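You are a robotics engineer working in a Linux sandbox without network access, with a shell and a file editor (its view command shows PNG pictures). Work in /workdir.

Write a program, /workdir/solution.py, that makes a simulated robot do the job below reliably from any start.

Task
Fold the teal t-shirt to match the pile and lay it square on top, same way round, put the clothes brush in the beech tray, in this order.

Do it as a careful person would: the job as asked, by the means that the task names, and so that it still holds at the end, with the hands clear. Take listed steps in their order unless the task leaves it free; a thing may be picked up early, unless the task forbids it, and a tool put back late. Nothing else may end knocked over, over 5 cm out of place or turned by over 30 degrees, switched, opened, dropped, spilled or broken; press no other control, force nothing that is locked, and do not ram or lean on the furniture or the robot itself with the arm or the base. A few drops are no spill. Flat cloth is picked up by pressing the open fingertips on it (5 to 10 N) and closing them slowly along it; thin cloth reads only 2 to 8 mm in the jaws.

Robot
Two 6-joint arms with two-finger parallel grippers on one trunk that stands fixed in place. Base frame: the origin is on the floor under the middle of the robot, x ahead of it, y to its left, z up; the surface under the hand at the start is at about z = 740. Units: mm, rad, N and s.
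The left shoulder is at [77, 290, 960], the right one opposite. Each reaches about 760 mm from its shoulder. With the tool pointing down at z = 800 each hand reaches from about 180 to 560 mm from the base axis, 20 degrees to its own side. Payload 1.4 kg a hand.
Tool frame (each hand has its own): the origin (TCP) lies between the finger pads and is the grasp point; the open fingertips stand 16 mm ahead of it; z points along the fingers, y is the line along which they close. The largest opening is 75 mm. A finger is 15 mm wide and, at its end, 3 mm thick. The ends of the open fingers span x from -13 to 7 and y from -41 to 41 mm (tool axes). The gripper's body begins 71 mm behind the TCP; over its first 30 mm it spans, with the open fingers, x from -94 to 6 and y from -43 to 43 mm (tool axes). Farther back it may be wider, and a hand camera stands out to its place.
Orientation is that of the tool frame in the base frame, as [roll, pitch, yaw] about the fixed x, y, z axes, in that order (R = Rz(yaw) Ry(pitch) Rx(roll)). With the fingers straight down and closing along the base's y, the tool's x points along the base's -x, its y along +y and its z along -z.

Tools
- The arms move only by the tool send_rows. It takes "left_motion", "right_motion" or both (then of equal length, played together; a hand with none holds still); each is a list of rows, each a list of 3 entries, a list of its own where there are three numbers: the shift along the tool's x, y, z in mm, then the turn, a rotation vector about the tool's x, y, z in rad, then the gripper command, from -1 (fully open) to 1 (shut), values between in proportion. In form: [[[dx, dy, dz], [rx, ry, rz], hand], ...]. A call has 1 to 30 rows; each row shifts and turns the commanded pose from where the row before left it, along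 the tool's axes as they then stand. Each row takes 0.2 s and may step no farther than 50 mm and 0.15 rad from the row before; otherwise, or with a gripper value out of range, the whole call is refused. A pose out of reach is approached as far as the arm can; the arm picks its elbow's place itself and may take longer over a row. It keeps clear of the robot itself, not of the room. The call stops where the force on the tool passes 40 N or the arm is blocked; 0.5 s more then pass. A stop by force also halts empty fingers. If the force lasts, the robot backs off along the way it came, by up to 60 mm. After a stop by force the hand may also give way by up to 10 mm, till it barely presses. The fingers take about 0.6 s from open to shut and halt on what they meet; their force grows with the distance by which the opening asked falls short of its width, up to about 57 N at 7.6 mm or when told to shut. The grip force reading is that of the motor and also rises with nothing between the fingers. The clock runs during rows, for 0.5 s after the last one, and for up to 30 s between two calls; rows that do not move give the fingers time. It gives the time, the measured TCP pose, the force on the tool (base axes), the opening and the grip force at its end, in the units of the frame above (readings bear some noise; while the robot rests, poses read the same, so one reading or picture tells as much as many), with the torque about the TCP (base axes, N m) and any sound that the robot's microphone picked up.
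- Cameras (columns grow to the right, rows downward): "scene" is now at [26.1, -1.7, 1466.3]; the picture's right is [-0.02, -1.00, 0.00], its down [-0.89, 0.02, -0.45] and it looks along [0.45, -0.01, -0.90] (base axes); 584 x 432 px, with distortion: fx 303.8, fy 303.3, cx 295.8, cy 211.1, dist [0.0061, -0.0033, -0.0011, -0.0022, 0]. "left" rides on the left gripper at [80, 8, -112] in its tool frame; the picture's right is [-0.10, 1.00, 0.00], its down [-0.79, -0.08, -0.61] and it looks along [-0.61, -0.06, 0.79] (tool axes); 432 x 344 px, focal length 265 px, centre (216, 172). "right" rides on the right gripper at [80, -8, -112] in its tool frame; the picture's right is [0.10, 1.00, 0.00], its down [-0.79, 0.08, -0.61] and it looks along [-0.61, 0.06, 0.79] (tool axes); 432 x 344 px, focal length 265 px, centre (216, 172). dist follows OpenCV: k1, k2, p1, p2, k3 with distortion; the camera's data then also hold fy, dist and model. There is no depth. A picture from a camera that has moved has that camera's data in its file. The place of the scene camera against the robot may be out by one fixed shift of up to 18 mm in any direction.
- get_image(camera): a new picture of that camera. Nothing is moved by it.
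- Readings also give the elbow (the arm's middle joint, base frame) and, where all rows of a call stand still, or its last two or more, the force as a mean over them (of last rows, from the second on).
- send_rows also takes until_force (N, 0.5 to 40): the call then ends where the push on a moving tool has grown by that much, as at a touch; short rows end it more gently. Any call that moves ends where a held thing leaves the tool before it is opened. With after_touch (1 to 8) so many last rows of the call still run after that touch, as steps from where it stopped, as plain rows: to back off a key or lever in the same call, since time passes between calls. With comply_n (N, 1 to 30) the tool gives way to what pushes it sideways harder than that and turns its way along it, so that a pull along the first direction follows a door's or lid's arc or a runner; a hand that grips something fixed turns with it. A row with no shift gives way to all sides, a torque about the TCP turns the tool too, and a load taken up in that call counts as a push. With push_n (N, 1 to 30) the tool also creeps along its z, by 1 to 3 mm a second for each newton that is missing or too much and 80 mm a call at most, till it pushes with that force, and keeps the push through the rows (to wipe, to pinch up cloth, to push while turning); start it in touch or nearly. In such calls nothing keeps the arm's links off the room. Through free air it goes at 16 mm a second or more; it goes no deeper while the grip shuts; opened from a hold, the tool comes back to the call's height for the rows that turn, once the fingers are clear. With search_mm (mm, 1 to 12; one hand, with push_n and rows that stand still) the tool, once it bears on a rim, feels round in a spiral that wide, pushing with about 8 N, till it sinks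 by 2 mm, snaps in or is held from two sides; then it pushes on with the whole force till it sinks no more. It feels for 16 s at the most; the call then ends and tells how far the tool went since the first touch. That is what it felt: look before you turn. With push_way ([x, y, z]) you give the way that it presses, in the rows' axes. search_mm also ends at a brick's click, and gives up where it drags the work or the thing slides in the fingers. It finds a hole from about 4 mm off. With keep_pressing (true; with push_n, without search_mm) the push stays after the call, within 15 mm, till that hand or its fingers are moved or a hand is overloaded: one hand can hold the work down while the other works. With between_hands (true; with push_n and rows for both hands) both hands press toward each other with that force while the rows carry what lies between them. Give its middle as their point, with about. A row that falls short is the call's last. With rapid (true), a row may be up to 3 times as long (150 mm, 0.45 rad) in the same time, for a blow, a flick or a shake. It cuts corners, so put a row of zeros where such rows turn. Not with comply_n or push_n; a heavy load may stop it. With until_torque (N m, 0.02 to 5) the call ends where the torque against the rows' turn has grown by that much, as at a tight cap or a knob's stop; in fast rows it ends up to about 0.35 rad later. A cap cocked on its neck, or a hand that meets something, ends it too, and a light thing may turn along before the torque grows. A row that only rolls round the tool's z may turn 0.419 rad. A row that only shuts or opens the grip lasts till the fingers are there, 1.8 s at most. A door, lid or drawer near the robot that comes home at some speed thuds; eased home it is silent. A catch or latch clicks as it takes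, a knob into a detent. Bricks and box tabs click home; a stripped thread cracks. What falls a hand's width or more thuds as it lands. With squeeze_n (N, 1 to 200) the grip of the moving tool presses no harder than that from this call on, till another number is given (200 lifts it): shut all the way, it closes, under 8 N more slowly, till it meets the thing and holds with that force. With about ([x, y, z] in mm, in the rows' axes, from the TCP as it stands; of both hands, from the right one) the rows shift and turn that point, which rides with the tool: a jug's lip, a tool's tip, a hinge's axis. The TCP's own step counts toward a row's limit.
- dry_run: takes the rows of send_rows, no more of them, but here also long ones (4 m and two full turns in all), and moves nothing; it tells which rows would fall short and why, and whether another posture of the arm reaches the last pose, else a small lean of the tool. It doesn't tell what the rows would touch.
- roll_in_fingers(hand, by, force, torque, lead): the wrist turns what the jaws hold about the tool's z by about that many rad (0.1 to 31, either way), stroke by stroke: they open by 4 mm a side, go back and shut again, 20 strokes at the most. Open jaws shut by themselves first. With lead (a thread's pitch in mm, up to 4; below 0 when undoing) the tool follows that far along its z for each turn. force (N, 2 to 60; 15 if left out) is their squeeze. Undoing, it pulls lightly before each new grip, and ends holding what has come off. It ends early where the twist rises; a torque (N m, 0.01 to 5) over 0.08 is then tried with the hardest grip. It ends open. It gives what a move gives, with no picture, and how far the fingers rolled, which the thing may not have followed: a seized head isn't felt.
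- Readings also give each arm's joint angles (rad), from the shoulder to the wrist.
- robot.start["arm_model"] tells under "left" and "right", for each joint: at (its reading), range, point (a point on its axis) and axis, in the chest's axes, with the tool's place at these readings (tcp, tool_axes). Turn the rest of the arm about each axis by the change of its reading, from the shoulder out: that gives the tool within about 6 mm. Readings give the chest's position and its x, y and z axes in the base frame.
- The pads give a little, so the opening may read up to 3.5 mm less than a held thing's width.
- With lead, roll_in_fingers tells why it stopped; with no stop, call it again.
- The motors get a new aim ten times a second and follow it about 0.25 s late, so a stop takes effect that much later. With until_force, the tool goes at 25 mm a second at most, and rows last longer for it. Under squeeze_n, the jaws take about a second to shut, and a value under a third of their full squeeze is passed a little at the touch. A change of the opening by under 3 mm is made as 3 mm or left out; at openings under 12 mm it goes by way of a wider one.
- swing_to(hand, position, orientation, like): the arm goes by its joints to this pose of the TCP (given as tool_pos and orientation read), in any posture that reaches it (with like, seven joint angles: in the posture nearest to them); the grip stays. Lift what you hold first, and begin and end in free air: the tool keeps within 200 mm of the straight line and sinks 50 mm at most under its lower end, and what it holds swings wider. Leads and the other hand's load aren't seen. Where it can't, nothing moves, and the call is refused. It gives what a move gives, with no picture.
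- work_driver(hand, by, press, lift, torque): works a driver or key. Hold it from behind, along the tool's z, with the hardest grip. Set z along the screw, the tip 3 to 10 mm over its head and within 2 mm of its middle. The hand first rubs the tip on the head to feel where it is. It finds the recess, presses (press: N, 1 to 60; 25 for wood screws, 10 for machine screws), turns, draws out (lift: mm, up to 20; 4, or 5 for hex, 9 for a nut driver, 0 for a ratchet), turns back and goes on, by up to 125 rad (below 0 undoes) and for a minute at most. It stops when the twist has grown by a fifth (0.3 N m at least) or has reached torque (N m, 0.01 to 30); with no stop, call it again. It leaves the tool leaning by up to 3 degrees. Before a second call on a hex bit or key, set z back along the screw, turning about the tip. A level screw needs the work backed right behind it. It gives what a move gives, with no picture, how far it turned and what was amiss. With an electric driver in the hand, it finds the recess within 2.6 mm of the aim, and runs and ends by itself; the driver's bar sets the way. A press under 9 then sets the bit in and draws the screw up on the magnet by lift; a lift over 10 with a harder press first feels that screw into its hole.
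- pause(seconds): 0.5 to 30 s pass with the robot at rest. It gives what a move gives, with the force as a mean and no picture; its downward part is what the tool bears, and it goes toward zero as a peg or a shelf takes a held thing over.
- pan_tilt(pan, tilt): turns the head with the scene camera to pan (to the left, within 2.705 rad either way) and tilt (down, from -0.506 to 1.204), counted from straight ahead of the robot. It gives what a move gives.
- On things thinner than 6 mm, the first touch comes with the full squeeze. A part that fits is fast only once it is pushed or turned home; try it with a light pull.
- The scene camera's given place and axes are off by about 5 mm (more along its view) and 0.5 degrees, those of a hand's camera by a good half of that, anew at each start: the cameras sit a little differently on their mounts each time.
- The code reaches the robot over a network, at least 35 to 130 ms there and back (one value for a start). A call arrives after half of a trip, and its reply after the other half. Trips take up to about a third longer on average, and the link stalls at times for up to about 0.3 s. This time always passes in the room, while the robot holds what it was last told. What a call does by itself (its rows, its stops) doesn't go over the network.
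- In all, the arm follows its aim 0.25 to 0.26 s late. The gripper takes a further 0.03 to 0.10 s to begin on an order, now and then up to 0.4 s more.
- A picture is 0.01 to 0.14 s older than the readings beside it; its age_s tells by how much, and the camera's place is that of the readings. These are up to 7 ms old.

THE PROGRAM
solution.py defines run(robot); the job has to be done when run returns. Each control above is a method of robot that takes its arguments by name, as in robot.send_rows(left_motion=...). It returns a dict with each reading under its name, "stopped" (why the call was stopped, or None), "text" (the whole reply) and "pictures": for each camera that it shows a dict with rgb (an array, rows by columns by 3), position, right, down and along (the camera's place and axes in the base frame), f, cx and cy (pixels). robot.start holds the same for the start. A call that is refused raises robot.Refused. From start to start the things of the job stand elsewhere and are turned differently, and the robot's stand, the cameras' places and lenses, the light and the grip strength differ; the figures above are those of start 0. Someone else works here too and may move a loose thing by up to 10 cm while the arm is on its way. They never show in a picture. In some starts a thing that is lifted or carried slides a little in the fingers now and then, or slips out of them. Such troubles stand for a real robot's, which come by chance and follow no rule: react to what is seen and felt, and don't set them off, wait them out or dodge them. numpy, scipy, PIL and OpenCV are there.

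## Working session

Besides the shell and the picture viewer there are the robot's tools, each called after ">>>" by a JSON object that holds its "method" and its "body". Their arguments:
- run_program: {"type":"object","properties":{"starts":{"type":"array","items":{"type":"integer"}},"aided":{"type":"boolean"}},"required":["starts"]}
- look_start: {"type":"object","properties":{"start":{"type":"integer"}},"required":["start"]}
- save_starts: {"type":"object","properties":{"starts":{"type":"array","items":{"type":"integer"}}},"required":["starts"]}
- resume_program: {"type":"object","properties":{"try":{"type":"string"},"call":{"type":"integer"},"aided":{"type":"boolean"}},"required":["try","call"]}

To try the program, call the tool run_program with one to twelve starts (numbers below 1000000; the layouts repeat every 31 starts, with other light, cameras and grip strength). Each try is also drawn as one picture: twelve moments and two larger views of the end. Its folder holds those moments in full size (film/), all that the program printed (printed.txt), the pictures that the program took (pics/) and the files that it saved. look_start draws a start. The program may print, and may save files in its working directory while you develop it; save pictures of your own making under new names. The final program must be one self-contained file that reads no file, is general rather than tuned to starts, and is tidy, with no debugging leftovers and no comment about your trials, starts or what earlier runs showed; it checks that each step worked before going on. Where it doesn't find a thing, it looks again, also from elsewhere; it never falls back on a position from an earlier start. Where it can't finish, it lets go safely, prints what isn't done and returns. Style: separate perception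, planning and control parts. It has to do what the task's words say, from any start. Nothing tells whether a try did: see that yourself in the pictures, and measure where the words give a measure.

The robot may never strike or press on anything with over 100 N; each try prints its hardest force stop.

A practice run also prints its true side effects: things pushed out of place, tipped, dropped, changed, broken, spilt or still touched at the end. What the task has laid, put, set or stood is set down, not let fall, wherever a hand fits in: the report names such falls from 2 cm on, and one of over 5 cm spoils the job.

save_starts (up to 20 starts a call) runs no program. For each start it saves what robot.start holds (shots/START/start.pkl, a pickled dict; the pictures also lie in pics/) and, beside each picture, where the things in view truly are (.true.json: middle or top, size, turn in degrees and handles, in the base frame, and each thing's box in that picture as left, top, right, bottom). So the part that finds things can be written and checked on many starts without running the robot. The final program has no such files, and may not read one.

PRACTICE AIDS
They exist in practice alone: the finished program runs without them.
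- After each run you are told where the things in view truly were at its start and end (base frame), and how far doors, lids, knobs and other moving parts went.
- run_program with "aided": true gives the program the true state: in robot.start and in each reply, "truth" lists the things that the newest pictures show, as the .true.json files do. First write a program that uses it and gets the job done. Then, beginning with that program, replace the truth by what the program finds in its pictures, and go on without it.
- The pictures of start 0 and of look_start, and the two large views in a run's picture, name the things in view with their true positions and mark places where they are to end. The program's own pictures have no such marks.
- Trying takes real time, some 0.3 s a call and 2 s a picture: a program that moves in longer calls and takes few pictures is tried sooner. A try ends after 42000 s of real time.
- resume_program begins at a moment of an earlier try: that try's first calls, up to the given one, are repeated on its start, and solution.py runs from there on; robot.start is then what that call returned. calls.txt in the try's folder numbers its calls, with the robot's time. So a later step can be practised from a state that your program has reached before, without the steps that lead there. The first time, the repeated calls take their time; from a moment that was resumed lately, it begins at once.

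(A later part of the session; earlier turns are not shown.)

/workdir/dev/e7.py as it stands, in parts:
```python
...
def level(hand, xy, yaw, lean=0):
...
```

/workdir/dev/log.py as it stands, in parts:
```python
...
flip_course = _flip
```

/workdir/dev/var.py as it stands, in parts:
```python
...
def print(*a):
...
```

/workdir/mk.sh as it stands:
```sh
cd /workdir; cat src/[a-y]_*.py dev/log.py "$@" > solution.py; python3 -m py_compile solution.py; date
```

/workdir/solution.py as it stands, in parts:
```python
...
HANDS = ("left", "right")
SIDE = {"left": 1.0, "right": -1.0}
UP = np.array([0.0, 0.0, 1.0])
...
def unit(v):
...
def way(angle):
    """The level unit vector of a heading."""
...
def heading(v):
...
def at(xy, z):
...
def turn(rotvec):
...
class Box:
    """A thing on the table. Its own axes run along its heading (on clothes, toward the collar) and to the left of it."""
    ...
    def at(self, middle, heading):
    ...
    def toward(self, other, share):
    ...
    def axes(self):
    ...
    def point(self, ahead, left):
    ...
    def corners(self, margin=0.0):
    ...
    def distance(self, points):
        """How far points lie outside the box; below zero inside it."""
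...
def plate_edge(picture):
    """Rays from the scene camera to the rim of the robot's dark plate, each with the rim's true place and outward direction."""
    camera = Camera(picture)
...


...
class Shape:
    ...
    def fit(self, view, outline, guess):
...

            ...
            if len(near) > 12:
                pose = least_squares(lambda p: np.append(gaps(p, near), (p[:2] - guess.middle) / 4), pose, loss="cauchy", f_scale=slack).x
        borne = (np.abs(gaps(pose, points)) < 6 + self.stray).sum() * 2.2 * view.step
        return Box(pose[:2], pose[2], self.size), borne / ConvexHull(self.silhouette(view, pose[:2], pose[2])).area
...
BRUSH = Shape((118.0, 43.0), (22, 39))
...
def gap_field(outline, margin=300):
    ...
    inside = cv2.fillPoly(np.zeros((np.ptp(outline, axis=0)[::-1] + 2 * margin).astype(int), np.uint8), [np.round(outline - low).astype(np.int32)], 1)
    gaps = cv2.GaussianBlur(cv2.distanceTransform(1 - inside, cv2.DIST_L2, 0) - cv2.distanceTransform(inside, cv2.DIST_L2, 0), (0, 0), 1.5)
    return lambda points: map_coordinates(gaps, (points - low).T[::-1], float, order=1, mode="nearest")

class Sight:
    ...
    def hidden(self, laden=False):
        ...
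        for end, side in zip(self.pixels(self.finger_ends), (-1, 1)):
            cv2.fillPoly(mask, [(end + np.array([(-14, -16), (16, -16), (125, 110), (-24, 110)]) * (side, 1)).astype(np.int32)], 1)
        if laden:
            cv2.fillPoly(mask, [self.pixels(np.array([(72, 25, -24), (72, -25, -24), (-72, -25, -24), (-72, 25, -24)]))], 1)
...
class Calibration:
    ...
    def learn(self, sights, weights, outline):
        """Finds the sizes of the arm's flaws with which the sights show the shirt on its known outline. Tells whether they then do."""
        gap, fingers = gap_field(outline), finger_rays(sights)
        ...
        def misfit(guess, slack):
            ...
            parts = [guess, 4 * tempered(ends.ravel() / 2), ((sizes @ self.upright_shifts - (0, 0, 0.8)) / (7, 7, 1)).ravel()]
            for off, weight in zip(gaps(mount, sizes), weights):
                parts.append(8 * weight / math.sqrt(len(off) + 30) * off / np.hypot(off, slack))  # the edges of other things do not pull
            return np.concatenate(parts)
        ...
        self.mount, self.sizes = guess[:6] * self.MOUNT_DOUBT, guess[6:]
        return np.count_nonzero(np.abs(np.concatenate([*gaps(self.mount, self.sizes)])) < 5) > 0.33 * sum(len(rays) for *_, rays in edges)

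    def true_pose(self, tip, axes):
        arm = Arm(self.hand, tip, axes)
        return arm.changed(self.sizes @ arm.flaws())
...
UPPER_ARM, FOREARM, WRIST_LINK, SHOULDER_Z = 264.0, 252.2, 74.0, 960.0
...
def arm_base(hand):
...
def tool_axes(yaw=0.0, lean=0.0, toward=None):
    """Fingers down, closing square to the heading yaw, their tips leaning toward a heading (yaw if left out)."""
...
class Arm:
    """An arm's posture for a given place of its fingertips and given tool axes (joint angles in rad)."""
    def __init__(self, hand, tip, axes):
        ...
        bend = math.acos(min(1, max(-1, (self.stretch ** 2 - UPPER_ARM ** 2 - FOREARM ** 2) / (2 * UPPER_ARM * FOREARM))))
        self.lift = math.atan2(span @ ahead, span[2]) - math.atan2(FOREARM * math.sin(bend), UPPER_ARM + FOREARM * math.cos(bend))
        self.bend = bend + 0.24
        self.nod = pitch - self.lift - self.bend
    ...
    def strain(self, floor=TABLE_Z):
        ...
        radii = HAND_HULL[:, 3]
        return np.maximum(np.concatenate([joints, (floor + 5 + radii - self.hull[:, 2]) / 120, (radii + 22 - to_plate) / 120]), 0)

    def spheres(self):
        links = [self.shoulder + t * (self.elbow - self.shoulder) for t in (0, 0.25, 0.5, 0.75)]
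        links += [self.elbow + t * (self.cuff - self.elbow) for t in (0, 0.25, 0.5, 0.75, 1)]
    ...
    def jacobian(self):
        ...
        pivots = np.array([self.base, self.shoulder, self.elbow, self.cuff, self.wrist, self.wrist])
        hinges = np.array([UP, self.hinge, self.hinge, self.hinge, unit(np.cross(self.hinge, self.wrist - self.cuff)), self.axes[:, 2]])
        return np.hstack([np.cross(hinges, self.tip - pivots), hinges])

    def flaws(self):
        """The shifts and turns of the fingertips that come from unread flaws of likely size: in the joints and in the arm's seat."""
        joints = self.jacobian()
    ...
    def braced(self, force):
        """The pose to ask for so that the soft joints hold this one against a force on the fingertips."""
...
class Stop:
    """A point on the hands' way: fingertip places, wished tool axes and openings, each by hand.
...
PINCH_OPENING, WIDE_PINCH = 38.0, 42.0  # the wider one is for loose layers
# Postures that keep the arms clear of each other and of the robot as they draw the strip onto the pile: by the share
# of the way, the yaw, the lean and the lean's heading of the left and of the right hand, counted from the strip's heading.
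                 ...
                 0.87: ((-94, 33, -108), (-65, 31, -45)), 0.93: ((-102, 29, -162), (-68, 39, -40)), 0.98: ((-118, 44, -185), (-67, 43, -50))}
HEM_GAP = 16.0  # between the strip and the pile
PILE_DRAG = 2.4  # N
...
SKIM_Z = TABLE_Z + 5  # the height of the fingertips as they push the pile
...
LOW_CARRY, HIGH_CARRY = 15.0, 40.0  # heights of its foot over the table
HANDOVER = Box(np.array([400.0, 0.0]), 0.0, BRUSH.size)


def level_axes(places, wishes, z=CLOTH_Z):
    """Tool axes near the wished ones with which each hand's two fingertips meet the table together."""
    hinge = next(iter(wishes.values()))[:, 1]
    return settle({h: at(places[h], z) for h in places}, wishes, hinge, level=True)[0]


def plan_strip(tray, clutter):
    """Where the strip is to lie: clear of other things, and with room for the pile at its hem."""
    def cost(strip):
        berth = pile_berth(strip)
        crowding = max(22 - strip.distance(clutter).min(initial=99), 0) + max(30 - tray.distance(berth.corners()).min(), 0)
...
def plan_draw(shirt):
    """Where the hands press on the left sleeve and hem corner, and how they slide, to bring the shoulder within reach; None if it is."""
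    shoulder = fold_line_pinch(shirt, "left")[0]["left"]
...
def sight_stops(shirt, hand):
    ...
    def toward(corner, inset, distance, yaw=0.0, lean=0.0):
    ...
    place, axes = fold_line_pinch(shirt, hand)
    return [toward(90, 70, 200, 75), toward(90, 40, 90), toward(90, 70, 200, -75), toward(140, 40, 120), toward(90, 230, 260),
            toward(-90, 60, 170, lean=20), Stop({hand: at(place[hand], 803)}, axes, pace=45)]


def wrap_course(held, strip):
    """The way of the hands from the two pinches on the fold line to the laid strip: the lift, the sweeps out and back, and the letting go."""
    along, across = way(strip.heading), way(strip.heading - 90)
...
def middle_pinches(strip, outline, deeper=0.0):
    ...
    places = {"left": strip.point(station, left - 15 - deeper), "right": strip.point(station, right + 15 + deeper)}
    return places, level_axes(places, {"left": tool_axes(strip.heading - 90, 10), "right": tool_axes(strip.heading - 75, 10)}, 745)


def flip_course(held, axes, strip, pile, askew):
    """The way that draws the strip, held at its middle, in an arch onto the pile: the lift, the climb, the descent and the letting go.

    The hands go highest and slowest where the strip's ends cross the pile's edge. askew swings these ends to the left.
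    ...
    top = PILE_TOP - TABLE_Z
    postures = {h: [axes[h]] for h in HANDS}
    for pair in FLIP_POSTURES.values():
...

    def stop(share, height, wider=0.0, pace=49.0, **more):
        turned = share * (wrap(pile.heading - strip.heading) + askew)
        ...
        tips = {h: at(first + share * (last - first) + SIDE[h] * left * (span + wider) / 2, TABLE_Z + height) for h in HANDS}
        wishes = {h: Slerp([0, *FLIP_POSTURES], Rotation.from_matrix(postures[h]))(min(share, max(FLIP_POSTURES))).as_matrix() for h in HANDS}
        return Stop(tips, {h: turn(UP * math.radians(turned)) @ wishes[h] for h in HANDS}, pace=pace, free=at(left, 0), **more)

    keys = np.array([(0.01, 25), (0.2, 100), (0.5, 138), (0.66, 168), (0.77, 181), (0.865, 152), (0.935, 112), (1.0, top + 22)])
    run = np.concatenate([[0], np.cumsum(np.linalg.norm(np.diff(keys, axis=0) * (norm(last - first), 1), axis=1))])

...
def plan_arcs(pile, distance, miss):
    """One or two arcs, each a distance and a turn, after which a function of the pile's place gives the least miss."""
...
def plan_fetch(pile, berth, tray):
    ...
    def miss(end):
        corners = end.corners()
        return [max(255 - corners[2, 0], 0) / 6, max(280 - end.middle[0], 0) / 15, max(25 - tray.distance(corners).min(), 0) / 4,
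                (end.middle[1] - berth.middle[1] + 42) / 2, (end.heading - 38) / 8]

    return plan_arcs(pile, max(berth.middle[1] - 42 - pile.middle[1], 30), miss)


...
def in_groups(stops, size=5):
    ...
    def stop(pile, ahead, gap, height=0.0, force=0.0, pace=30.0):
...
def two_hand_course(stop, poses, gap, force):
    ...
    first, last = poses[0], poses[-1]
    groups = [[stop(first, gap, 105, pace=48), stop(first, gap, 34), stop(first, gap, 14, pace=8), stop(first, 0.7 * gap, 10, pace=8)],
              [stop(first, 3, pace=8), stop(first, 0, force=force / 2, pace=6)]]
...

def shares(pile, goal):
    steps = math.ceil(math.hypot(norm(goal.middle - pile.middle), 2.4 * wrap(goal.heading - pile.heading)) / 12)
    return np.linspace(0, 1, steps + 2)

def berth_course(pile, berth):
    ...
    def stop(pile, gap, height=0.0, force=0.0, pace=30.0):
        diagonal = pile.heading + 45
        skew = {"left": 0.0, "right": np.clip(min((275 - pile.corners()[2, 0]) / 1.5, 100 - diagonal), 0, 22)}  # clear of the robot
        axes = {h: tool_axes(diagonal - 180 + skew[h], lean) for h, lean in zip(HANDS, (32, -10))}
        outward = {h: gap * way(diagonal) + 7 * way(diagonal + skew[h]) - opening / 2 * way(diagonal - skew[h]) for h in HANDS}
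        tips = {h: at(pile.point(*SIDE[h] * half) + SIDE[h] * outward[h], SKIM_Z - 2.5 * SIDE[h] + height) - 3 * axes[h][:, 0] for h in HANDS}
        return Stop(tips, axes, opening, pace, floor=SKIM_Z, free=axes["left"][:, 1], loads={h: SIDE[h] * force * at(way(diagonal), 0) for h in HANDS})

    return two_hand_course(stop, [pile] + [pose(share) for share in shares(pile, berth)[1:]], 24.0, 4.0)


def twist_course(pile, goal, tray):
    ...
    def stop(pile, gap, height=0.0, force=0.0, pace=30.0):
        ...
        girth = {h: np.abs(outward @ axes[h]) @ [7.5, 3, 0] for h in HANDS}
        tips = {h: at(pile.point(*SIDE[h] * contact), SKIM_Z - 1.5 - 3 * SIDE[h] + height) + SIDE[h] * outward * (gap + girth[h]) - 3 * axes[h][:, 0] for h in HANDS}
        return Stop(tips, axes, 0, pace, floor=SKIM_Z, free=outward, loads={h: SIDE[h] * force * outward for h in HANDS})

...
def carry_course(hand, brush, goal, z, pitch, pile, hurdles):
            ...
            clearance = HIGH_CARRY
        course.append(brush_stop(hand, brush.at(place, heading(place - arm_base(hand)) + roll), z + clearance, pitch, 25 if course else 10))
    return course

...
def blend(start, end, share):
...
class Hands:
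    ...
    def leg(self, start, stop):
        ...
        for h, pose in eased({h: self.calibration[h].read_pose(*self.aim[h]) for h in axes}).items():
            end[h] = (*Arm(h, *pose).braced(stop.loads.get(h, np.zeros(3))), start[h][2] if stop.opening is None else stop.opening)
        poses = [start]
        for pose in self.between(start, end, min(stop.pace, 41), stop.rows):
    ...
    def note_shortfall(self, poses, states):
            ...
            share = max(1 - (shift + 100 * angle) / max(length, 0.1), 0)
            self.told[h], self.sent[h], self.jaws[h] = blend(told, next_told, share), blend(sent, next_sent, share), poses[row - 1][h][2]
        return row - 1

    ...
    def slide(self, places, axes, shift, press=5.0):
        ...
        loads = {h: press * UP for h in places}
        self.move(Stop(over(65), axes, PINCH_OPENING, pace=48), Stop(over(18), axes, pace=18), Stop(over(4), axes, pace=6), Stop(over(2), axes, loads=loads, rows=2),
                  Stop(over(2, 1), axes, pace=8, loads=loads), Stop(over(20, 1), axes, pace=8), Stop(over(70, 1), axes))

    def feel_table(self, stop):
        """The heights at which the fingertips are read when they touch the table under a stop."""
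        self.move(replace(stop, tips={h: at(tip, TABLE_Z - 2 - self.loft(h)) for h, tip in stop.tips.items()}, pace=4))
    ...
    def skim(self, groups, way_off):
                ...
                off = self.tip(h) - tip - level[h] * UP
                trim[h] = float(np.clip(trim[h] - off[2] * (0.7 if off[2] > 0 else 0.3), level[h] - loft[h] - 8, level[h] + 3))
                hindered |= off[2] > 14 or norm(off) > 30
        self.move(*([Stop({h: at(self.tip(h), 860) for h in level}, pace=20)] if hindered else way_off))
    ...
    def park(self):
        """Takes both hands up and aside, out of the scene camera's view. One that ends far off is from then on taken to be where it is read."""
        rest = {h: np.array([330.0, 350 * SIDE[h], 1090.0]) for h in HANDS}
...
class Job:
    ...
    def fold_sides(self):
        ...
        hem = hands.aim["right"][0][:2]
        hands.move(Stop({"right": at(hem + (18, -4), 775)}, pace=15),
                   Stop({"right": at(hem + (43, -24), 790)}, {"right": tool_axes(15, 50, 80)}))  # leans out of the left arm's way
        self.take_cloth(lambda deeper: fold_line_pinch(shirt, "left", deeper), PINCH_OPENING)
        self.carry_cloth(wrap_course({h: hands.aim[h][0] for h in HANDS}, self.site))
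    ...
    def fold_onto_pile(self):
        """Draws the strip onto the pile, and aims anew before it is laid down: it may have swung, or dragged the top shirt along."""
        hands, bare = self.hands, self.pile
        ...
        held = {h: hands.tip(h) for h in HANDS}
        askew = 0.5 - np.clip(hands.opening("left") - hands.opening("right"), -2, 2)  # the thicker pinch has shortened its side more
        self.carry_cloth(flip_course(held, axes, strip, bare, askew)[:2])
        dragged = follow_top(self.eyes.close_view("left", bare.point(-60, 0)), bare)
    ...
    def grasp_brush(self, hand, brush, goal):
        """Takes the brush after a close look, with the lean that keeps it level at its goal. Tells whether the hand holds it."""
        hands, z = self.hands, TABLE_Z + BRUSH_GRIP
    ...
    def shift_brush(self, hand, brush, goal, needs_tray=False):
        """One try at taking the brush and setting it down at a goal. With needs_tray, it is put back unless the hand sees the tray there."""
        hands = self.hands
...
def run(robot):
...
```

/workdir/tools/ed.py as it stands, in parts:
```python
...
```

```bash
cd /workdir; python3 - <<'EOF'
import sys;sys.path.insert(0,'tools')
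from ed import *
B,C,D,E,F=('src/'+n+'.py' for n in('b_see','c_kin','d_plan','e_ctl','f_job'))
sub(B,"Rays from the scene camera to the rim of the robot's dark plate, each with the rim's true place and outward direction.","Rays from the scene camera to the rim of the robot's dark plate, with the rim's true places and outward directions.")
cut(B,"    gaps = cv2.GaussianBlur(cv2.distanceTransform(1 - inside","    return lambda points","""    out, within = (cv2.distanceTransform(mask, cv2.DIST_L2, 0) for mask in (1 - inside, inside))
    gaps = cv2.GaussianBlur(out - within, (0, 0), 1.5)
""")
cut(B,"            cv2.fillPoly(mask,\n","        if laden:","""            finger = end + np.array([(-14, -16), (16, -16), (125, 110), (-24, 110)]) * (side, 1)
            cv2.fillPoly(mask, [finger.astype(np.int32)], 1)
""")
sub(B,"""(p[:2] - guess.middle) / 4), pose, loss="cauchy",
                                     f_scale=slack).x""","""(p[:2] - guess.middle) / 4), pose,
                                     loss="cauchy", f_scale=slack).x""")
sub(B,"Finds the sizes of the arm's flaws with which the sights show the shirt on its known outline. Tells whether they then do.","Sizes the arm's flaws so that the sights show the shirt on its known outline. Tells whether they then do.")
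sub(B,"            for off, weight in zip(gaps(mount, sizes), weights):\n","            for off, weight in zip(gaps(mount, sizes), weights):  # bounded, so that the edges of other things do not pull\n")
sub(B,"slack))  # the edges of other things do not pull","slack))")
cut(B,"        return np.count_nonzero(np.abs(np.concatenate([*gaps","\n    def true_pose","""        left_over = np.abs(np.concatenate([*gaps(self.mount, self.sizes)]))
        return np.count_nonzero(left_over < 5) > 0.33 * len(left_over)
""")
cut(C,"        self.lift = math.atan2(span @ ahead,","        self.bend = bend","""        crook = math.atan2(FOREARM * math.sin(bend), UPPER_ARM + FOREARM * math.cos(bend))
        self.lift = math.atan2(span @ ahead, span[2]) - crook
""")
cut(C,"        return np.maximum(np.concatenate([joints,","\n    def spheres","""        crowding = np.concatenate([floor + 5 + radii - self.hull[:, 2], radii + 22 - to_plate]) / 120
        return np.maximum(np.concatenate([joints, crowding]), 0)
""")
sub(C,"The shifts and turns of the fingertips that come from unread flaws of likely size: in the joints and in the arm's seat.","The shifts and turns of the fingertips from unread flaws of likely size, in the joints and in the arm's seat.")
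cut(C,"        hinges = np.array([UP,","        return np.hstack([np.cross(hinges","""        sway_hinge = unit(np.cross(self.hinge, self.wrist - self.cuff))
        hinges = np.array([UP, self.hinge, self.hinge, self.hinge, sway_hinge, self.axes[:, 2]])
""")
cut(D,"# Postures that keep the arms","HEM_GAP = 16.0","")
sub(D,"HANDOVER = Box(np.array([400.0, 0.0]), 0.0, BRUSH.size)\n","""HANDOVER = Box(np.array([400.0, 0.0]), 0.0, BRUSH.size)

# Postures that keep the arms clear of each other and of the robot as they draw the strip onto the pile, by the share of
# the way. For the left and the right hand: the yaw, the lean and where it leans to, counted from the strip's heading.
FLIP_POSTURES = {
    0.25: ((-98, 31, -119), (-65, 40, -52)),
    0.45: ((-95, 29, -117), (-65, 35, -44)),
    0.70: ((-94, 35, -105), (-65, 33, -47)),
    0.87: ((-94, 33, -108), (-65, 31, -45)),
    0.93: ((-102, 29, -162), (-68, 39, -40)),
    0.98: ((-118, 44, -185), (-67, 43, -50)),
}
""")
sub(D,"Where the hands press on the left sleeve and hem corner, and how they slide, to bring the shoulder within reach; None if it is.","Where the hands press on the left sleeve and hem corner, and how they slide; None if the shoulder is within reach.")
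sub(D,"""toward(140, 40, 120),
            toward(90, 230, 260),
            toward(-90""","""toward(140, 40, 120),
            toward(90, 230, 260), toward(-90""")
sub(D,"The way of the hands from the two pinches on the fold line to the laid strip: the lift, the sweeps out and back, and the letting go.","The way from the two pinches on the fold line to the laid strip: lift, sweep out, sweep back and letting go.")
sub(D,"The way that draws the strip, held at its middle, in an arch onto the pile: the lift, the climb, the descent and the letting go.","The way that draws the strip, held at its middle, in an arch onto the pile: lift, climb, descent and letting go.")
cut(D,"    return places, level_axes(places,\n","\n\ndef flip_course","""    wishes = {"left": tool_axes(strip.heading - 90, 10), "right": tool_axes(strip.heading - 75, 10)}
    return places, level_axes(places, wishes, 745)
""")
cut(D,"    postures = {h: [axes[h]] for h in HANDS}","    def stop(share, height","""
    def posture(hand, share):
        own = [pair[HANDS.index(hand)] for pair in FLIP_POSTURES.values()]
        series = [axes[hand]] + [tool_axes(strip.heading + yaw, lean, strip.heading + toward) for yaw, lean, toward in own]
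        return Slerp([0, *FLIP_POSTURES], Rotation.from_matrix(series))(min(share, max(FLIP_POSTURES))).as_matrix()

""")
cut(D,"        wishes = {h: Slerp(","\n    keys = np.array","""        wishes = {h: turn(UP * math.radians(turned)) @ posture(h, share) for h in HANDS}
        return Stop(tips, wishes, pace=pace, free=at(left, 0), **more)
""")
cut(D,"        return [max(255 - corners[2, 0], 0) / 6","\n    return plan_arcs(pile, max(berth","""        too_near = [max(255 - corners[2, 0], 0) / 6, max(280 - end.middle[0], 0) / 15]
        crowding = max(25 - tray.distance(corners).min(), 0) / 4
        return [*too_near, crowding, (end.middle[1] - berth.middle[1] + 42) / 2, (end.heading - 38) / 8]
""")
cut(D,'        skew = {"left": 0.0, "right": np.clip(',"        axes = {h: tool_axes(diagonal","""        clear_of_robot = min((275 - pile.corners()[2, 0]) / 1.5, 100 - diagonal)
        skew = {"left": 0.0, "right": np.clip(clear_of_robot, 0, 22)}
""")
cut(D,"        tips = {h: at(pile.point(*SIDE[h] * half)","\n    return two_hand_course(stop, [pile] +","""        places = {h: pile.point(*SIDE[h] * half) + SIDE[h] * outward[h] for h in HANDS}
        tips = {h: at(places[h], SKIM_Z - 2.5 * SIDE[h] + height) - 3 * axes[h][:, 0] for h in HANDS}
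        loads = {h: SIDE[h] * force * at(way(diagonal), 0) for h in HANDS}
        return Stop(tips, axes, opening, pace, floor=SKIM_Z, free=axes["left"][:, 1], loads=loads)
""")
cut(D,"        tips = {h: at(pile.point(*SIDE[h] * contact)","        return Stop(tips, axes, 0, pace","""        touches = {h: at(pile.point(*SIDE[h] * contact), SKIM_Z - 1.5 - 3 * SIDE[h] + height) for h in HANDS}
        tips = {h: touches[h] + SIDE[h] * outward * (gap + girth[h]) - 3 * axes[h][:, 0] for h in HANDS}
""")
cut(D,"    groups = [[stop(first, gap, 105","\n\ndef shares","""    descent = [stop(first, gap, 105, pace=48), stop(first, gap, 34),
               stop(first, gap, 14, pace=8), stop(first, 0.7 * gap, 10, pace=8)]
    closing_in = [stop(first, 3, pace=8), stop(first, 0, force=force / 2, pace=6)]
    way_off = [stop(last, 2, 5, pace=8), stop(last, 0.5 * gap, 20, pace=10),
               stop(last, gap, 45, pace=20), stop(last, gap, 115, pace=35)]
    return [descent, closing_in, *in_groups([stop(pose, 0, force=force) for pose in poses[1:]])], way_off
""")
cut(D,"        course.append(brush_stop(hand, brush.at(place","    return course","""        carried = brush.at(place, heading(place - arm_base(hand)) + roll)
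        course.append(brush_stop(hand, carried, z + clearance, pitch, 25 if course else 10))
""")
cut(E,"            end[h] = (*Arm(h, *pose).braced","        poses = [start]","""            opening = start[h][2] if stop.opening is None else stop.opening
            end[h] = (*Arm(h, *pose).braced(stop.loads.get(h, np.zeros(3))), opening)
""")
cut(E,"            self.told[h], self.sent[h], self.jaws[h] = blend(","        return row - 1","""            self.told[h], self.sent[h] = blend(told, next_told, share), blend(sent, next_sent, share)
            self.jaws[h] = poses[row - 1][h][2]
""")
cut(E,"        self.move(Stop(over(65), axes, PINCH_OPENING","\n    def feel_table","""        self.move(Stop(over(65), axes, PINCH_OPENING, pace=48), Stop(over(18), axes, pace=18), Stop(over(4), axes, pace=6),
                  Stop(over(2), axes, loads=loads, rows=2), Stop(over(2, 1), axes, pace=8, loads=loads),
                  Stop(over(20, 1), axes, pace=8), Stop(over(70, 1), axes))
""")
cut(E,"                trim[h] = float(np.clip(trim[h] - off[2]","                hindered |=","""                trim[h] -= off[2] * (0.7 if off[2] > 0 else 0.3)
                trim[h] = float(np.clip(trim[h], level[h] - loft[h] - 8, level[h] + 3))
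""")
sub(E,"Takes both hands up and aside, out of the scene camera's view. One that ends far off is from then on taken to be where it is read.","Takes both hands up and aside, out of the scene camera's view. One that ends far off goes on from its reading.")
sub(F,"""        hands.move(Stop({"right": at(hem + (18, -4), 775)}, pace=15),
                   Stop({"right": at(hem + (43, -24), 790)}, {"right": tool_axes(15, 50, 80)}))  # leans out of the left arm's way
""","""        leaning_aside = {"right": tool_axes(15, 50, 80)}  # out of the left arm's way
        hands.move(Stop({"right": at(hem + (18, -4), 775)}, pace=15), Stop({"right": at(hem + (43, -24), 790)}, leaning_aside))
""")
sub(F,"Draws the strip onto the pile, and aims anew before it is laid down: it may have swung, or dragged the top shirt along.","Draws the strip onto the pile, and aims anew before laying it down: it may have swung, or dragged the top shirt.")
cut(F,"        askew = 0.5 - np.clip(hands.opening","        self.carry_cloth(flip_course(held, axes, strip, bare","""        thicker_left = hands.opening("left") - hands.opening("right")  # the thicker pinch has shortened its side more
        askew = 0.5 - np.clip(thicker_left, -2, 2)
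""")
sub(F,"Takes the brush after a close look, with the lean that keeps it level at its goal. Tells whether the hand holds it.","Takes the brush after a close look, with the lean that keeps it level at its goal. Tells whether it is held.")
sub(F,"One try at taking the brush and setting it down at a goal. With needs_tray, it is put back unless the hand sees the tray there.","Takes the brush and sets it down at a goal. With needs_tray, it is put back unless the hand sees the tray there.")
EOF
python3 tools/wrap.py
cat > /tmp/rows.py <<'EOF'
import sys;sys.path.insert(0,'/workdir/tools');out=sys.argv[1]
from fake import *
R=[];old=Fake.send_rows
def sr(s,**a):
    for k in('left_motion','right_motion'): R.extend([*d,*r,g] for d,r,g in a.get(k,[]))
    return old(s,**a)
Fake.send_rows=sr
for k in (0,11,16):
    W.clear();r=Fake(k);r.wall=-900;S.run(r)
np.save(out,np.array(R))
EOF
cat dev/src_073pre/[a-y]_*.py dev/log.py > solution.py; OMP_NUM_THREADS=1 python3 /tmp/rows.py /tmp/a.npy | grep -E "Error|Stopped|Not done"; sh mk.sh; OMP_NUM_THREADS=1 python3 /tmp/rows.py /tmp/b.npy | grep -E "Error|Stopped|Not done"; python3 -c "
import numpy as np
a,b=np.load('/tmp/a.npy'),np.load('/tmp/b.npy');print(a.shape,b.shape,np.abs(a-b).max())"; cat tools/fake_more.py
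```

```text
f_job.py 179 126         """Draws the strip onto the pile, and aims anew before laying it down: it may have swung, or dragged the top shirt."""
f_job.py 251 126         """Takes the brush and sets it down at a goal. With needs_tray, it is put back unless the hand sees the tray there."""
Stopped: the pile could not be put back.
Stopped: the pile could not be put back.
Not done: fold the t-shirt and lay it on the pile.
Not done: put the clothes brush in the tray.
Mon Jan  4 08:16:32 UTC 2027
Stopped: the pile could not be put back.
Stopped: the pile could not be put back.
Not done: fold the t-shirt and lay it on the pile.
Not done: put the clothes brush in the tray.
(4020, 7) (4020, 7) 0.0
S.Calibration.learn=lambda *a:True
hook('follow_tray',lambda old,v,g:g)
def sl(old,self,places,axes,shift,*a):
    print('   slide',{h:p.round() for h,p in places.items()},shift.round());W['drag']=W.get('drag',0)+shift;return old(self,places,axes,shift,*a)
hook('slide',sl,S.Hands)
hook('fold_onto_pile',lambda old,self:(setattr(self.eyes.__class__,'_x',0),_try(old,self))[1],S.Job)
def _try(old,self):
    try: old(self)
    except S.Trouble as t:
        if 'does not lie' not in str(t): raise
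```

```bash
cd /workdir; for k in 11 16; do OMP_NUM_THREADS=1 python3 tools/fake.py $k | grep -E "follow_top|SEEN pile|Stopped|== end"; done
```

```text
   SEEN pile Box(np.array([404., -299]), -0.9, (234, 204))
   SEEN pile Box(np.array([404., -299]), -0.9, (234, 204))
   SEEN pile Box(np.array([386., -219]), 27.0, (234, 204))
   SEEN pile Box(np.array([346., -177]), 77.0, (234, 204))
   NOTE follow_top Box(np.array([319., -257]), 67.7, (234, 204))
   SEEN pile Box(np.array([344., -177]), -13.0, (234, 204))
   SEEN pile Box(np.array([348., -305]), 9.6, (234, 204))
Stopped: the pile could not be put back.
   SEEN pile Box(np.array([348., -305]), 9.6, (234, 204))
Stopped: the pile could not be put back.
== end 11 215.6 cpu 5
   SEEN pile Box(np.array([351., -473]), 2.0, (234, 204))
   SEEN pile Box(np.array([351., -473]), 2.0, (234, 204))
   SEEN pile Box(np.array([285., -229]), 37.6, (234, 204))
   SEEN pile Box(np.array([346., -187]), 77.0, (234, 204))
   NOTE follow_top NoneType
   SEEN pile Box(np.array([346., -187]), 77.0, (234, 204))
   SEEN pile Box(np.array([343., -197]), 6.0, (234, 204))
   SEEN pile Box(np.array([343., -478]), 5.9, (234, 204))
== end 16 263.4 cpu 5
```

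```bash
cd /workdir; sed -i 's/and aims anew before laying it down: it may have swung, or dragged the top shirt\./and aims anew before laying it: it may have swung, or dragged the top shirt./; s/it is put back unless the hand sees the tray there\./it is put back unless the tray is seen there./' src/f_job.py; cp -r src dev/src_073; cat src/[a-y]_*.py > solution.py; python3 -m py_compile solution.py && grep -nE "truth|pickle|open\(|log\(|import (os|time)" solution.py; wc -l solution.py
```

```text
1646 solution.py
```

>>> {"method": "run_program", "body": {"starts": [20,21,22,23,24,25,26,27,28,29,30]}}

```text
start 20: the program ran to its end; ended at 292 s after 146 calls; force stops 0; side effects: none; picture: runs/073_start20/film.png
truly, at the start (base frame, mm): teal t-shirt middle [434.0, -13.0, 747.0], its own corners (two of the hem, then the upper outer ends) [[270.0, 148.0, 742.0], [252.0, -136.0, 742.0], [468.0, -252.0, 743.0], [546.0, 212.0, 743.0]], the middle of its top edge [623.0, -41.0, 746.0], 67% lying open; clothes brush middle [512.0, 332.0, 756.0], turned 133.0 degrees; tee tray top [698.0, -334.0, 745.0], turned -93.0 degrees; folded teal t-shirt middle [361.0, -435.0, 771.0], turned -86.0 degrees; folded teal t-shirt middle [361.0, -429.0, 750.0], turned -88.0 degrees; beech tray middle [698.0, -334.0, 752.0], turned -93.0 degrees
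truly, at the end (base frame, mm): teal t-shirt middle [365.0, -432.0, 793.0], its own corners (two of the hem, then the upper outer ends) [[459.0, -397.0, 791.0], [467.0, -485.0, 789.0], [409.0, -388.0, 791.0], [428.0, -470.0, 794.0]], the middle of its top edge [491.0, -424.0, 782.0], 29% lying open; clothes brush middle [691.0, -319.0, 761.0], turned 178.0 degrees; tee tray top [697.0, -334.0, 745.0], turned -93.0 degrees; folded teal t-shirt middle [372.0, -431.0, 771.0], turned -85.0 degrees; folded teal t-shirt middle [380.0, -425.0, 750.0], turned -85.0 degrees; wheel knob middle [470.0, 480.0, 749.0], turned -90.0 degrees; yellow slider middle [472.0, 552.0, 757.0], turned -102.0 degrees

start 21: the program ran to its end; ended at 259 s after 127 calls; force stops 0; side effects: none; picture: runs/073_start21/film.png
truly, at the start (base frame, mm): teal t-shirt middle [434.0, 87.0, 747.0], its own corners (two of the hem, then the upper outer ends) [[271.0, 248.0, 742.0], [252.0, -36.0, 742.0], [468.0, -152.0, 743.0], [546.0, 312.0, 743.0]], the middle of its top edge [623.0, 59.0, 746.0], 67% lying open; clothes brush middle [417.0, 401.0, 756.0], turned 104.0 degrees; folded teal t-shirt middle [356.0, -306.0, 771.0], turned -90.0 degrees; folded teal t-shirt middle [353.0, -303.0, 750.0], turned -92.0 degrees; beech tray middle [657.0, -254.0, 752.0], turned -97.0 degrees; wheel knob middle [470.0, 580.0, 749.0], turned -90.0 degrees
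truly, at the end (base frame, mm): teal t-shirt middle [360.0, -306.0, 793.0], its own corners (two of the hem, then the upper outer ends) [[463.0, -284.0, 791.0], [466.0, -368.0, 789.0], [418.0, -255.0, 791.0], [415.0, -358.0, 801.0]], the middle of its top edge [479.0, -297.0, 783.0], 28% lying open; clothes brush middle [658.0, -255.0, 761.0], turned -11.0 degrees; tee tray top [657.0, -254.0, 745.0], turned -97.0 degrees; folded teal t-shirt middle [358.0, -307.0, 771.0], turned -91.0 degrees; folded teal t-shirt middle [371.0, -303.0, 750.0], turned -89.0 degrees; wheel knob middle [470.0, 580.0, 749.0], turned -90.0 degrees

start 22: the program ran to its end; ended at 277 s after 137 calls; force stops 0; side effects: none; picture: runs/073_start22/film.png
truly, at the start (base frame, mm): teal t-shirt middle [428.0, -7.0, 747.0], its own corners (two of the hem, then the upper outer ends) [[277.0, 167.0, 742.0], [237.0, -115.0, 742.0], [443.0, -248.0, 742.0], [557.0, 209.0, 742.0]], the middle of its top edge [614.0, -50.0, 746.0], 66% lying open; clothes brush middle [361.0, 375.0, 756.0], turned -89.0 degrees; tee tray top [619.0, -286.0, 745.0], turned -57.0 degrees; folded teal t-shirt middle [312.0, -463.0, 771.0], turned -85.0 degrees; folded teal t-shirt middle [312.0, -456.0, 750.0], turned -88.0 degrees
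truly, at the end (base frame, mm): teal t-shirt middle [318.0, -462.0, 793.0], its own corners (two of the hem, then the upper outer ends) [[414.0, -417.0, 789.0], [420.0, -520.0, 790.0], [369.0, -421.0, 791.0], [370.0, -510.0, 800.0]], the middle of its top edge [444.0, -456.0, 783.0], 29% lying open; clothes brush middle [618.0, -287.0, 761.0], turned -150.0 degrees; tee tray top [619.0, -286.0, 745.0], turned -57.0 degrees; folded teal t-shirt middle [327.0, -460.0, 771.0], turned -86.0 degrees; folded teal t-shirt middle [335.0, -455.0, 750.0], turned -87.0 degrees; wheel knob middle [420.0, 480.0, 749.0], turned -90.0 degrees; yellow slider middle [422.0, 552.0, 757.0], turned -102.0 degrees

start 23: the program ran to its end; ended at 264 s after 132 calls; force stops 0; side effects: none; picture: runs/073_start23/film.png
truly, at the start (base frame, mm): teal t-shirt middle [432.0, 102.0, 747.0], its own corners (two of the hem, then the upper outer ends) [[263.0, 257.0, 742.0], [254.0, -28.0, 742.0], [474.0, -136.0, 742.0], [536.0, 331.0, 742.0]], the middle of its top edge [622.0, 80.0, 746.0], 67% lying open; clothes brush middle [494.0, 423.0, 756.0], turned -167.0 degrees; folded teal t-shirt middle [363.0, -323.0, 771.0], turned -86.0 degrees; folded teal t-shirt middle [362.0, -317.0, 750.0], turned -89.0 degrees
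truly, at the end (base frame, mm): teal t-shirt middle [358.0, -327.0, 793.0], its own corners (two of the hem, then the upper outer ends) [[459.0, -297.0, 789.0], [457.0, -376.0, 789.0], [402.0, -264.0, 791.0], [419.0, -383.0, 801.0]], the middle of its top edge [482.0, -306.0, 783.0], 27% lying open; clothes brush middle [704.0, -268.0, 761.0], turned 149.0 degrees; tee tray top [694.0, -276.0, 745.0], turned -117.0 degrees; folded teal t-shirt middle [370.0, -321.0, 771.0], turned -84.0 degrees; folded teal t-shirt middle [377.0, -314.0, 750.0], turned -85.0 degrees; wheel knob middle [470.0, 580.0, 749.0], turned -90.0 degrees

start 24: the program ran to its end; ended at 295 s after 141 calls; force stops 0; side effects: none; picture: runs/073_start24/film.png
truly, at the start (base frame, mm): teal t-shirt middle [465.0, 0.0, 747.0], its own corners (two of the hem, then the upper outer ends) [[326.0, 183.0, 742.0], [267.0, -95.0, 742.0], [463.0, -242.0, 742.0], [608.0, 207.0, 742.0]], the middle of its top edge [648.0, -56.0, 746.0], 67% lying open; clothes brush middle [366.0, 350.0, 756.0], turned 39.0 degrees; tee tray top [683.0, -311.0, 745.0], turned -60.0 degrees; wheel knob middle [470.0, 480.0, 749.0], turned -90.0 degrees; folded teal t-shirt middle [364.0, -452.0, 771.0], turned -89.0 degrees; folded teal t-shirt middle [361.0, -448.0, 750.0], turned -91.0 degrees; yellow slider middle [472.0, 552.0, 757.0], turned -102.0 degrees
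truly, at the end (base frame, mm): teal t-shirt middle [362.0, -449.0, 793.0], its own corners (two of the hem, then the upper outer ends) [[463.0, -408.0, 789.0], [468.0, -508.0, 790.0], [406.0, -411.0, 791.0], [421.0, -494.0, 795.0]], the middle of its top edge [489.0, -448.0, 783.0], 28% lying open; clothes brush middle [690.0, -316.0, 761.0], turned 37.0 degrees; tee tray top [683.0, -311.0, 745.0], turned -60.0 degrees; folded teal t-shirt middle [385.0, -447.0, 750.0], turned -89.0 degrees; wheel knob middle [470.0, 480.0, 749.0], turned -90.0 degrees; yellow slider middle [472.0, 552.0, 757.0], turned -102.0 degrees

start 25: the program ran to its end; ended at 278 s after 135 calls; force stops 0; side effects: none; picture: runs/073_start25/film.png
truly, at the start (base frame, mm): teal t-shirt middle [384.0, -13.0, 747.0], its own corners (two of the hem, then the upper outer ends) [[220.0, 148.0, 742.0], [202.0, -136.0, 742.0], [418.0, -252.0, 743.0], [496.0, 212.0, 743.0]], the middle of its top edge [573.0, -41.0, 746.0], 67% lying open; clothes brush middle [384.0, 253.0, 756.0], turned -109.0 degrees; tee tray top [626.0, -306.0, 745.0], turned -69.0 degrees; folded teal t-shirt middle [304.0, -410.0, 771.0], turned -86.0 degrees; folded teal t-shirt middle [304.0, -405.0, 750.0], turned -89.0 degrees; wheel knob middle [420.0, 480.0, 749.0], turned -90.0 degrees
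truly, at the end (base frame, mm): teal t-shirt middle [305.0, -405.0, 793.0], its own corners (two of the hem, then the upper outer ends) [[409.0, -385.0, 791.0], [411.0, -475.0, 789.0], [342.0, -334.0, 793.0], [358.0, -465.0, 795.0]], the middle of its top edge [433.0, -402.0, 783.0], 28% lying open; clothes brush middle [629.0, -315.0, 761.0], turned -156.0 degrees; tee tray top [626.0, -306.0, 745.0], turned -69.0 degrees; folded teal t-shirt middle [321.0, -408.0, 771.0], turned -89.0 degrees; folded teal t-shirt middle [326.0, -406.0, 750.0], turned -90.0 degrees; wheel knob middle [420.0, 480.0, 749.0], turned -90.0 degrees; yellow slider middle [422.0, 552.0, 757.0], turned -102.0 degrees

start 26: the program ran to its end; ended at 283 s after 137 calls; force stops 0; side effects: none; picture: runs/073_start26/film.png
truly, at the start (base frame, mm): teal t-shirt middle [506.0, 6.0, 747.0], its own corners (two of the hem, then the upper outer ends) [[349.0, 174.0, 742.0], [319.0, -109.0, 742.0], [530.0, -234.0, 742.0], [627.0, 227.0, 742.0]], the middle of its top edge [694.0, -30.0, 746.0], 67% lying open; clothes brush middle [466.0, 341.0, 756.0], turned -19.0 degrees; tee tray top [633.0, -349.0, 745.0], turned -90.0 degrees; folded teal t-shirt middle [361.0, -396.0, 771.0], turned -92.0 degrees; folded teal t-shirt middle [358.0, -395.0, 750.0], turned -94.0 degrees
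truly, at the end (base frame, mm): teal t-shirt middle [361.0, -400.0, 792.0], its own corners (two of the hem, then the upper outer ends) [[468.0, -369.0, 790.0], [469.0, -456.0, 791.0], [404.0, -365.0, 790.0], [408.0, -452.0, 796.0]], the middle of its top edge [485.0, -409.0, 783.0], 29% lying open; clothes brush middle [636.0, -343.0, 761.0], turned 0.0 degrees; tee tray top [633.0, -349.0, 745.0], turned -90.0 degrees; folded teal t-shirt middle [380.0, -398.0, 750.0], turned -92.0 degrees; wheel knob middle [470.0, 480.0, 749.0], turned -90.0 degrees; yellow slider middle [472.0, 552.0, 757.0], turned -102.0 degrees

start 27: the program ran to its end; ended at 264 s after 134 calls; force stops 0; side effects: none; picture: runs/073_start27/film.png
truly, at the start (base frame, mm): teal t-shirt middle [500.0, 78.0, 747.0], its own corners (two of the hem, then the upper outer ends) [[335.0, 238.0, 742.0], [319.0, -46.0, 742.0], [535.0, -161.0, 742.0], [611.0, 304.0, 742.0]], the middle of its top edge [690.0, 51.0, 746.0], 66% lying open; clothes brush middle [474.0, 407.0, 756.0], turned 151.0 degrees; tee tray top [668.0, -283.0, 745.0], turned -56.0 degrees; folded teal t-shirt middle [410.0, -311.0, 771.0], turned -89.0 degrees; folded teal t-shirt middle [408.0, -308.0, 750.0], turned -91.0 degrees; beech tray middle [668.0, -283.0, 752.0], turned -56.0 degrees
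truly, at the end (base frame, mm): teal t-shirt middle [411.0, -323.0, 794.0], its own corners (two of the hem, then the upper outer ends) [[525.0, -273.0, 786.0], [510.0, -336.0, 795.0], [455.0, -253.0, 791.0], [468.0, -382.0, 796.0]], the middle of its top edge [530.0, -321.0, 784.0], 27% lying open; clothes brush middle [676.0, -292.0, 761.0], turned 41.0 degrees; tee tray top [668.0, -283.0, 745.0], turned -56.0 degrees; folded teal t-shirt middle [422.0, -315.0, 771.0], turned -83.0 degrees; folded teal t-shirt middle [433.0, -309.0, 750.0], turned -84.0 degrees

start 28: the program ran to its end; ended at 277 s after 136 calls; force stops 0; side effects: none; picture: runs/073_start28/film.png
truly, at the start (base frame, mm): teal t-shirt middle [405.0, 82.0, 747.0], its own corners (two of the hem, then the upper outer ends) [[248.0, 250.0, 742.0], [218.0, -33.0, 742.0], [428.0, -158.0, 742.0], [526.0, 303.0, 742.0]], the middle of its top edge [593.0, 46.0, 746.0], 66% lying open; clothes brush middle [382.0, 412.0, 756.0], turned -126.0 degrees; tee tray top [551.0, -325.0, 745.0], turned -76.0 degrees; wheel knob middle [420.0, 580.0, 749.0], turned -90.0 degrees; yellow slider middle [422.0, 652.0, 757.0], turned -102.0 degrees; red slider middle [422.0, 735.0, 757.0], turned -82.0 degrees; folded teal t-shirt middle [308.0, -296.0, 771.0], turned -93.0 degrees; stop peg middle [495.0, 680.0, 755.0], turned -90.0 degrees; folded teal t-shirt middle [305.0, -295.0, 750.0], turned -95.0 degrees; blue slider middle [422.0, 818.0, 757.0], turned -85.0 degrees; treat wheel middle [520.0, 780.0, 749.0], turned -90.0 degrees; beech tray middle [551.0, -325.0, 752.0], turned -76.0 degrees
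truly, at the end (base frame, mm): teal t-shirt middle [295.0, -302.0, 794.0], its own corners (two of the hem, then the upper outer ends) [[399.0, -283.0, 790.0], [381.0, -369.0, 791.0], [347.0, -241.0, 791.0], [344.0, -366.0, 801.0]], the middle of its top edge [421.0, -317.0, 782.0], 27% lying open; clothes brush middle [551.0, -333.0, 761.0], turned -166.0 degrees; tee tray top [551.0, -325.0, 745.0], turned -76.0 degrees; folded teal t-shirt middle [302.0, -305.0, 771.0], turned -94.0 degrees; folded teal t-shirt middle [307.0, -306.0, 750.0], turned -94.0 degrees; beech tray middle [551.0, -325.0, 752.0], turned -76.0 degrees; wheel knob middle [420.0, 580.0, 749.0], turned -90.0 degrees

start 29: the program ran to its end; ended at 297 s after 144 calls; force stops 0; side effects: none; picture: runs/073_start29/film.png
truly, at the start (base frame, mm): teal t-shirt middle [402.0, -9.0, 747.0], its own corners (two of the hem, then the upper outer ends) [[227.0, 139.0, 742.0], [230.0, -146.0, 742.0], [454.0, -246.0, 742.0], [497.0, 224.0, 742.0]], the middle of its top edge [593.0, -24.0, 746.0], 67% lying open; clothes brush middle [309.0, 301.0, 756.0], turned 12.0 degrees; tee tray top [643.0, -359.0, 745.0], turned -119.0 degrees; folded teal t-shirt middle [315.0, -422.0, 771.0], turned -87.0 degrees; folded teal t-shirt middle [314.0, -417.0, 750.0], turned -89.0 degrees
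truly, at the end (base frame, mm): teal t-shirt middle [322.0, -413.0, 794.0], its own corners (two of the hem, then the upper outer ends) [[429.0, -390.0, 789.0], [432.0, -450.0, 789.0], [370.0, -358.0, 791.0], [373.0, -469.0, 795.0]], the middle of its top edge [438.0, -403.0, 788.0], 26% lying open; clothes brush middle [646.0, -347.0, 761.0], turned 155.0 degrees; tee tray top [643.0, -359.0, 745.0], turned -119.0 degrees; folded teal t-shirt middle [326.0, -417.0, 771.0], turned -86.0 degrees; folded teal t-shirt middle [336.0, -412.0, 750.0], turned -86.0 degrees; wheel knob middle [420.0, 480.0, 749.0], turned -90.0 degrees; yellow slider middle [422.0, 552.0, 757.0], turned -102.0 degrees

start 30: the program ran to its end; ended at 279 s after 137 calls; force stops 0; side effects: none; picture: runs/073_start30/film.png
truly, at the start (base frame, mm): teal t-shirt middle [414.0, 3.0, 747.0], its own corners (two of the hem, then the upper outer ends) [[250.0, 164.0, 742.0], [232.0, -120.0, 742.0], [448.0, -236.0, 742.0], [526.0, 228.0, 742.0]], the middle of its top edge [603.0, -25.0, 746.0], 66% lying open; clothes brush middle [545.0, 258.0, 756.0], turned 91.0 degrees; tee tray top [684.0, -293.0, 745.0], turned -94.0 degrees; wheel knob middle [470.0, 480.0, 749.0], turned -90.0 degrees; yellow slider middle [472.0, 552.0, 757.0], turned -102.0 degrees; red slider middle [472.0, 635.0, 757.0], turned -82.0 degrees; stop peg middle [545.0, 580.0, 755.0], turned -90.0 degrees; folded teal t-shirt middle [351.0, -429.0, 771.0], turned -87.0 degrees; folded teal t-shirt middle [349.0, -424.0, 750.0], turned -90.0 degrees; blue slider middle [472.0, 718.0, 757.0], turned -85.0 degrees; treat wheel middle [570.0, 680.0, 749.0], turned -90.0 degrees
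truly, at the end (base frame, mm): teal t-shirt middle [338.0, -428.0, 794.0], its own corners (two of the hem, then the upper outer ends) [[429.0, -384.0, 789.0], [442.0, -455.0, 786.0], [391.0, -362.0, 791.0], [385.0, -489.0, 796.0]], the middle of its top edge [468.0, -427.0, 783.0], 28% lying open; clothes brush middle [683.0, -298.0, 761.0], turned -2.0 degrees; tee tray top [684.0, -293.0, 745.0], turned -94.0 degrees; folded teal t-shirt middle [346.0, -424.0, 771.0], turned -85.0 degrees; folded teal t-shirt middle [355.0, -419.0, 750.0], turned -86.0 degrees; wheel knob middle [470.0, 480.0, 749.0], turned -90.0 degrees; yellow slider middle [472.0, 552.0, 757.0], turned -102.0 degrees
```

```bash
cd /workdir; cat runs/073_start*/printed.txt | sort | uniq -c; ls runs/073_start20/film runs/073_start20/pics | tr '\n' ' ' | head -c 1500; echo; cat $(ls runs/073_start20/pics/*scene.json | tail -1); grep -il "left the tool\|stopped" runs/073_start*/calls.txt
cat > tools/final.py <<'EOF'
"""final.py RUN: the last scene picture of each unaided try, seen from above, with the pile's true outline (red), +15 (yellow), -25 (white)"""
import sys,json;sys.path.insert(0,'/workdir/tools')
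from show import *
T=eval(open('/workdir/dev/ends.py').read())
def pic(f): return dict(json.load(open(f[:-3]+'json')),rgb=cv2.imread(f)[:,:,::-1])
ims=[];names=[]
for d in sorted(glob.glob(f'/workdir/runs/{sys.argv[1]}_*'),key=num):
    P=sorted(glob.glob(d+'/pics/*scene.png'));x=dict(pic=pic(P[-1]),fix=aim_scene_camera([pic(P[0]),pic(P[1])]))
    cx,cy,yaw,nx,ny=T[num(d)];b=Box(np.array([cx,cy],float),yaw+90,(244,215));s=1.05
    im=crop(x,b,(170,170),793,s);px=lambda p:np.round((170-b.local(p))*s)[...,::-1].astype('i4')
    for m,c in((0,(0,0,255)),(15,(0,255,255)),(-25,(255,255,255))): cv2.polylines(im,[px(b.corners(m))],True,c)
    cv2.circle(im,tuple(px(np.array([nx,ny])).tolist()),3,(255,0,255),-1)
    ims.append(im);names.append(num(d));print(num(d),'neck',b.local(np.array([nx,ny])).round(),end='; ')
cv2.imwrite('/workdir/v/a.png',mont(ims,4,names))
EOF
echo "{20:(372,-431,-85,491,-424),21:(358,-307,-91,479,-297),22:(327,-460,-86,444,-456),23:(370,-321,-84,482,-306),24:(385,-447,-89,489,-448),25:(321,-408,-89,433,-402),26:(380,-398,-92,485,-409),27:(422,-315,-83,530,-321),28:(302,-305,-94,421,-317),29:(326,-417,-86,438,-403),30:(346,-424,-85,468,-427),
}" > dev/ends.py; python3 tools/final.py 073
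```

```text
runs/073_start20/film: 00_0s.png 01_18s.png 02_42s.png 03_59s.png 04_82s.png 05_104s.png 06_131s.png 07_164s.png 08_186s.png 09_218s.png 10_259s.png 11_292s.png  runs/073_start20/pics: 000_left.json 000_left.png 000_right.json 000_right.png 000_scene.json 000_scene.png 002_scene.json 002_scene.png 004_scene.json 004_scene.png 006_right.json 006_right.png 009_right.json 009_right.png 011_right.json 011_right.png 014_right.json 014_right.png 016_right.json 016_right.png 018_right.json 018_right.png 021_right.json 021_right.png 025_left.json 025_left.png 027_left.json 027_left.png 030_left.json 030_left.png 032_left.json 032_left.png 034_left.json 034_left.png 037_left.json 037_left.png 039_left.json 039_left.png 042_scene.json 042_scene.png 044_left.json 044_left.png 051_left.json 051_left.png 053_scene.json 053_scene.png 055_left.json 055_left.png 066_scene.json 066_scene.png 083_scene.json 083_scene.png 097_scene.json 097_scene.png 108_scene.json 108_scene.png 116_left.json 116_left.png 117_scene.json 117_scene.png 122_scene.json 122_scene.png 133_scene.json 133_scene.png 149_scene.json 149_scene.png 151_left.json 151_left.png 161_scene.json 161_scene.png 163_right.json 163_right.png 170_right.json 170_right.png 175_scene.json 175_scene.png 
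{"position": [17.7, -0.0, 1460.1], "right": [-0.0003, -1.0, 0.0], "down": [-0.9318, 0.0003, -0.3628], "along": [0.3628, -0.0001, -0.9318], "f": 270.7, "cx": 295.8, "cy": 211.1, "fy": 270.3, "dist": [0.0061, -0.0033, -0.0011, -0.0022, 0], "model": "radial", "age_s": 0.045}20 neck [119.  -3.]; 21 neck [121.  12.]; 22 neck [117.  -4.]; 23 neck [113.   3.]; 24 neck [104.  -3.]; 25 neck [112.   4.]; 26 neck [105.  -7.]; 27 neck [106. -19.]; 28 neck [120.  -4.]; 29 neck [113.   6.]; 30 neck [121. -14.]; 
```

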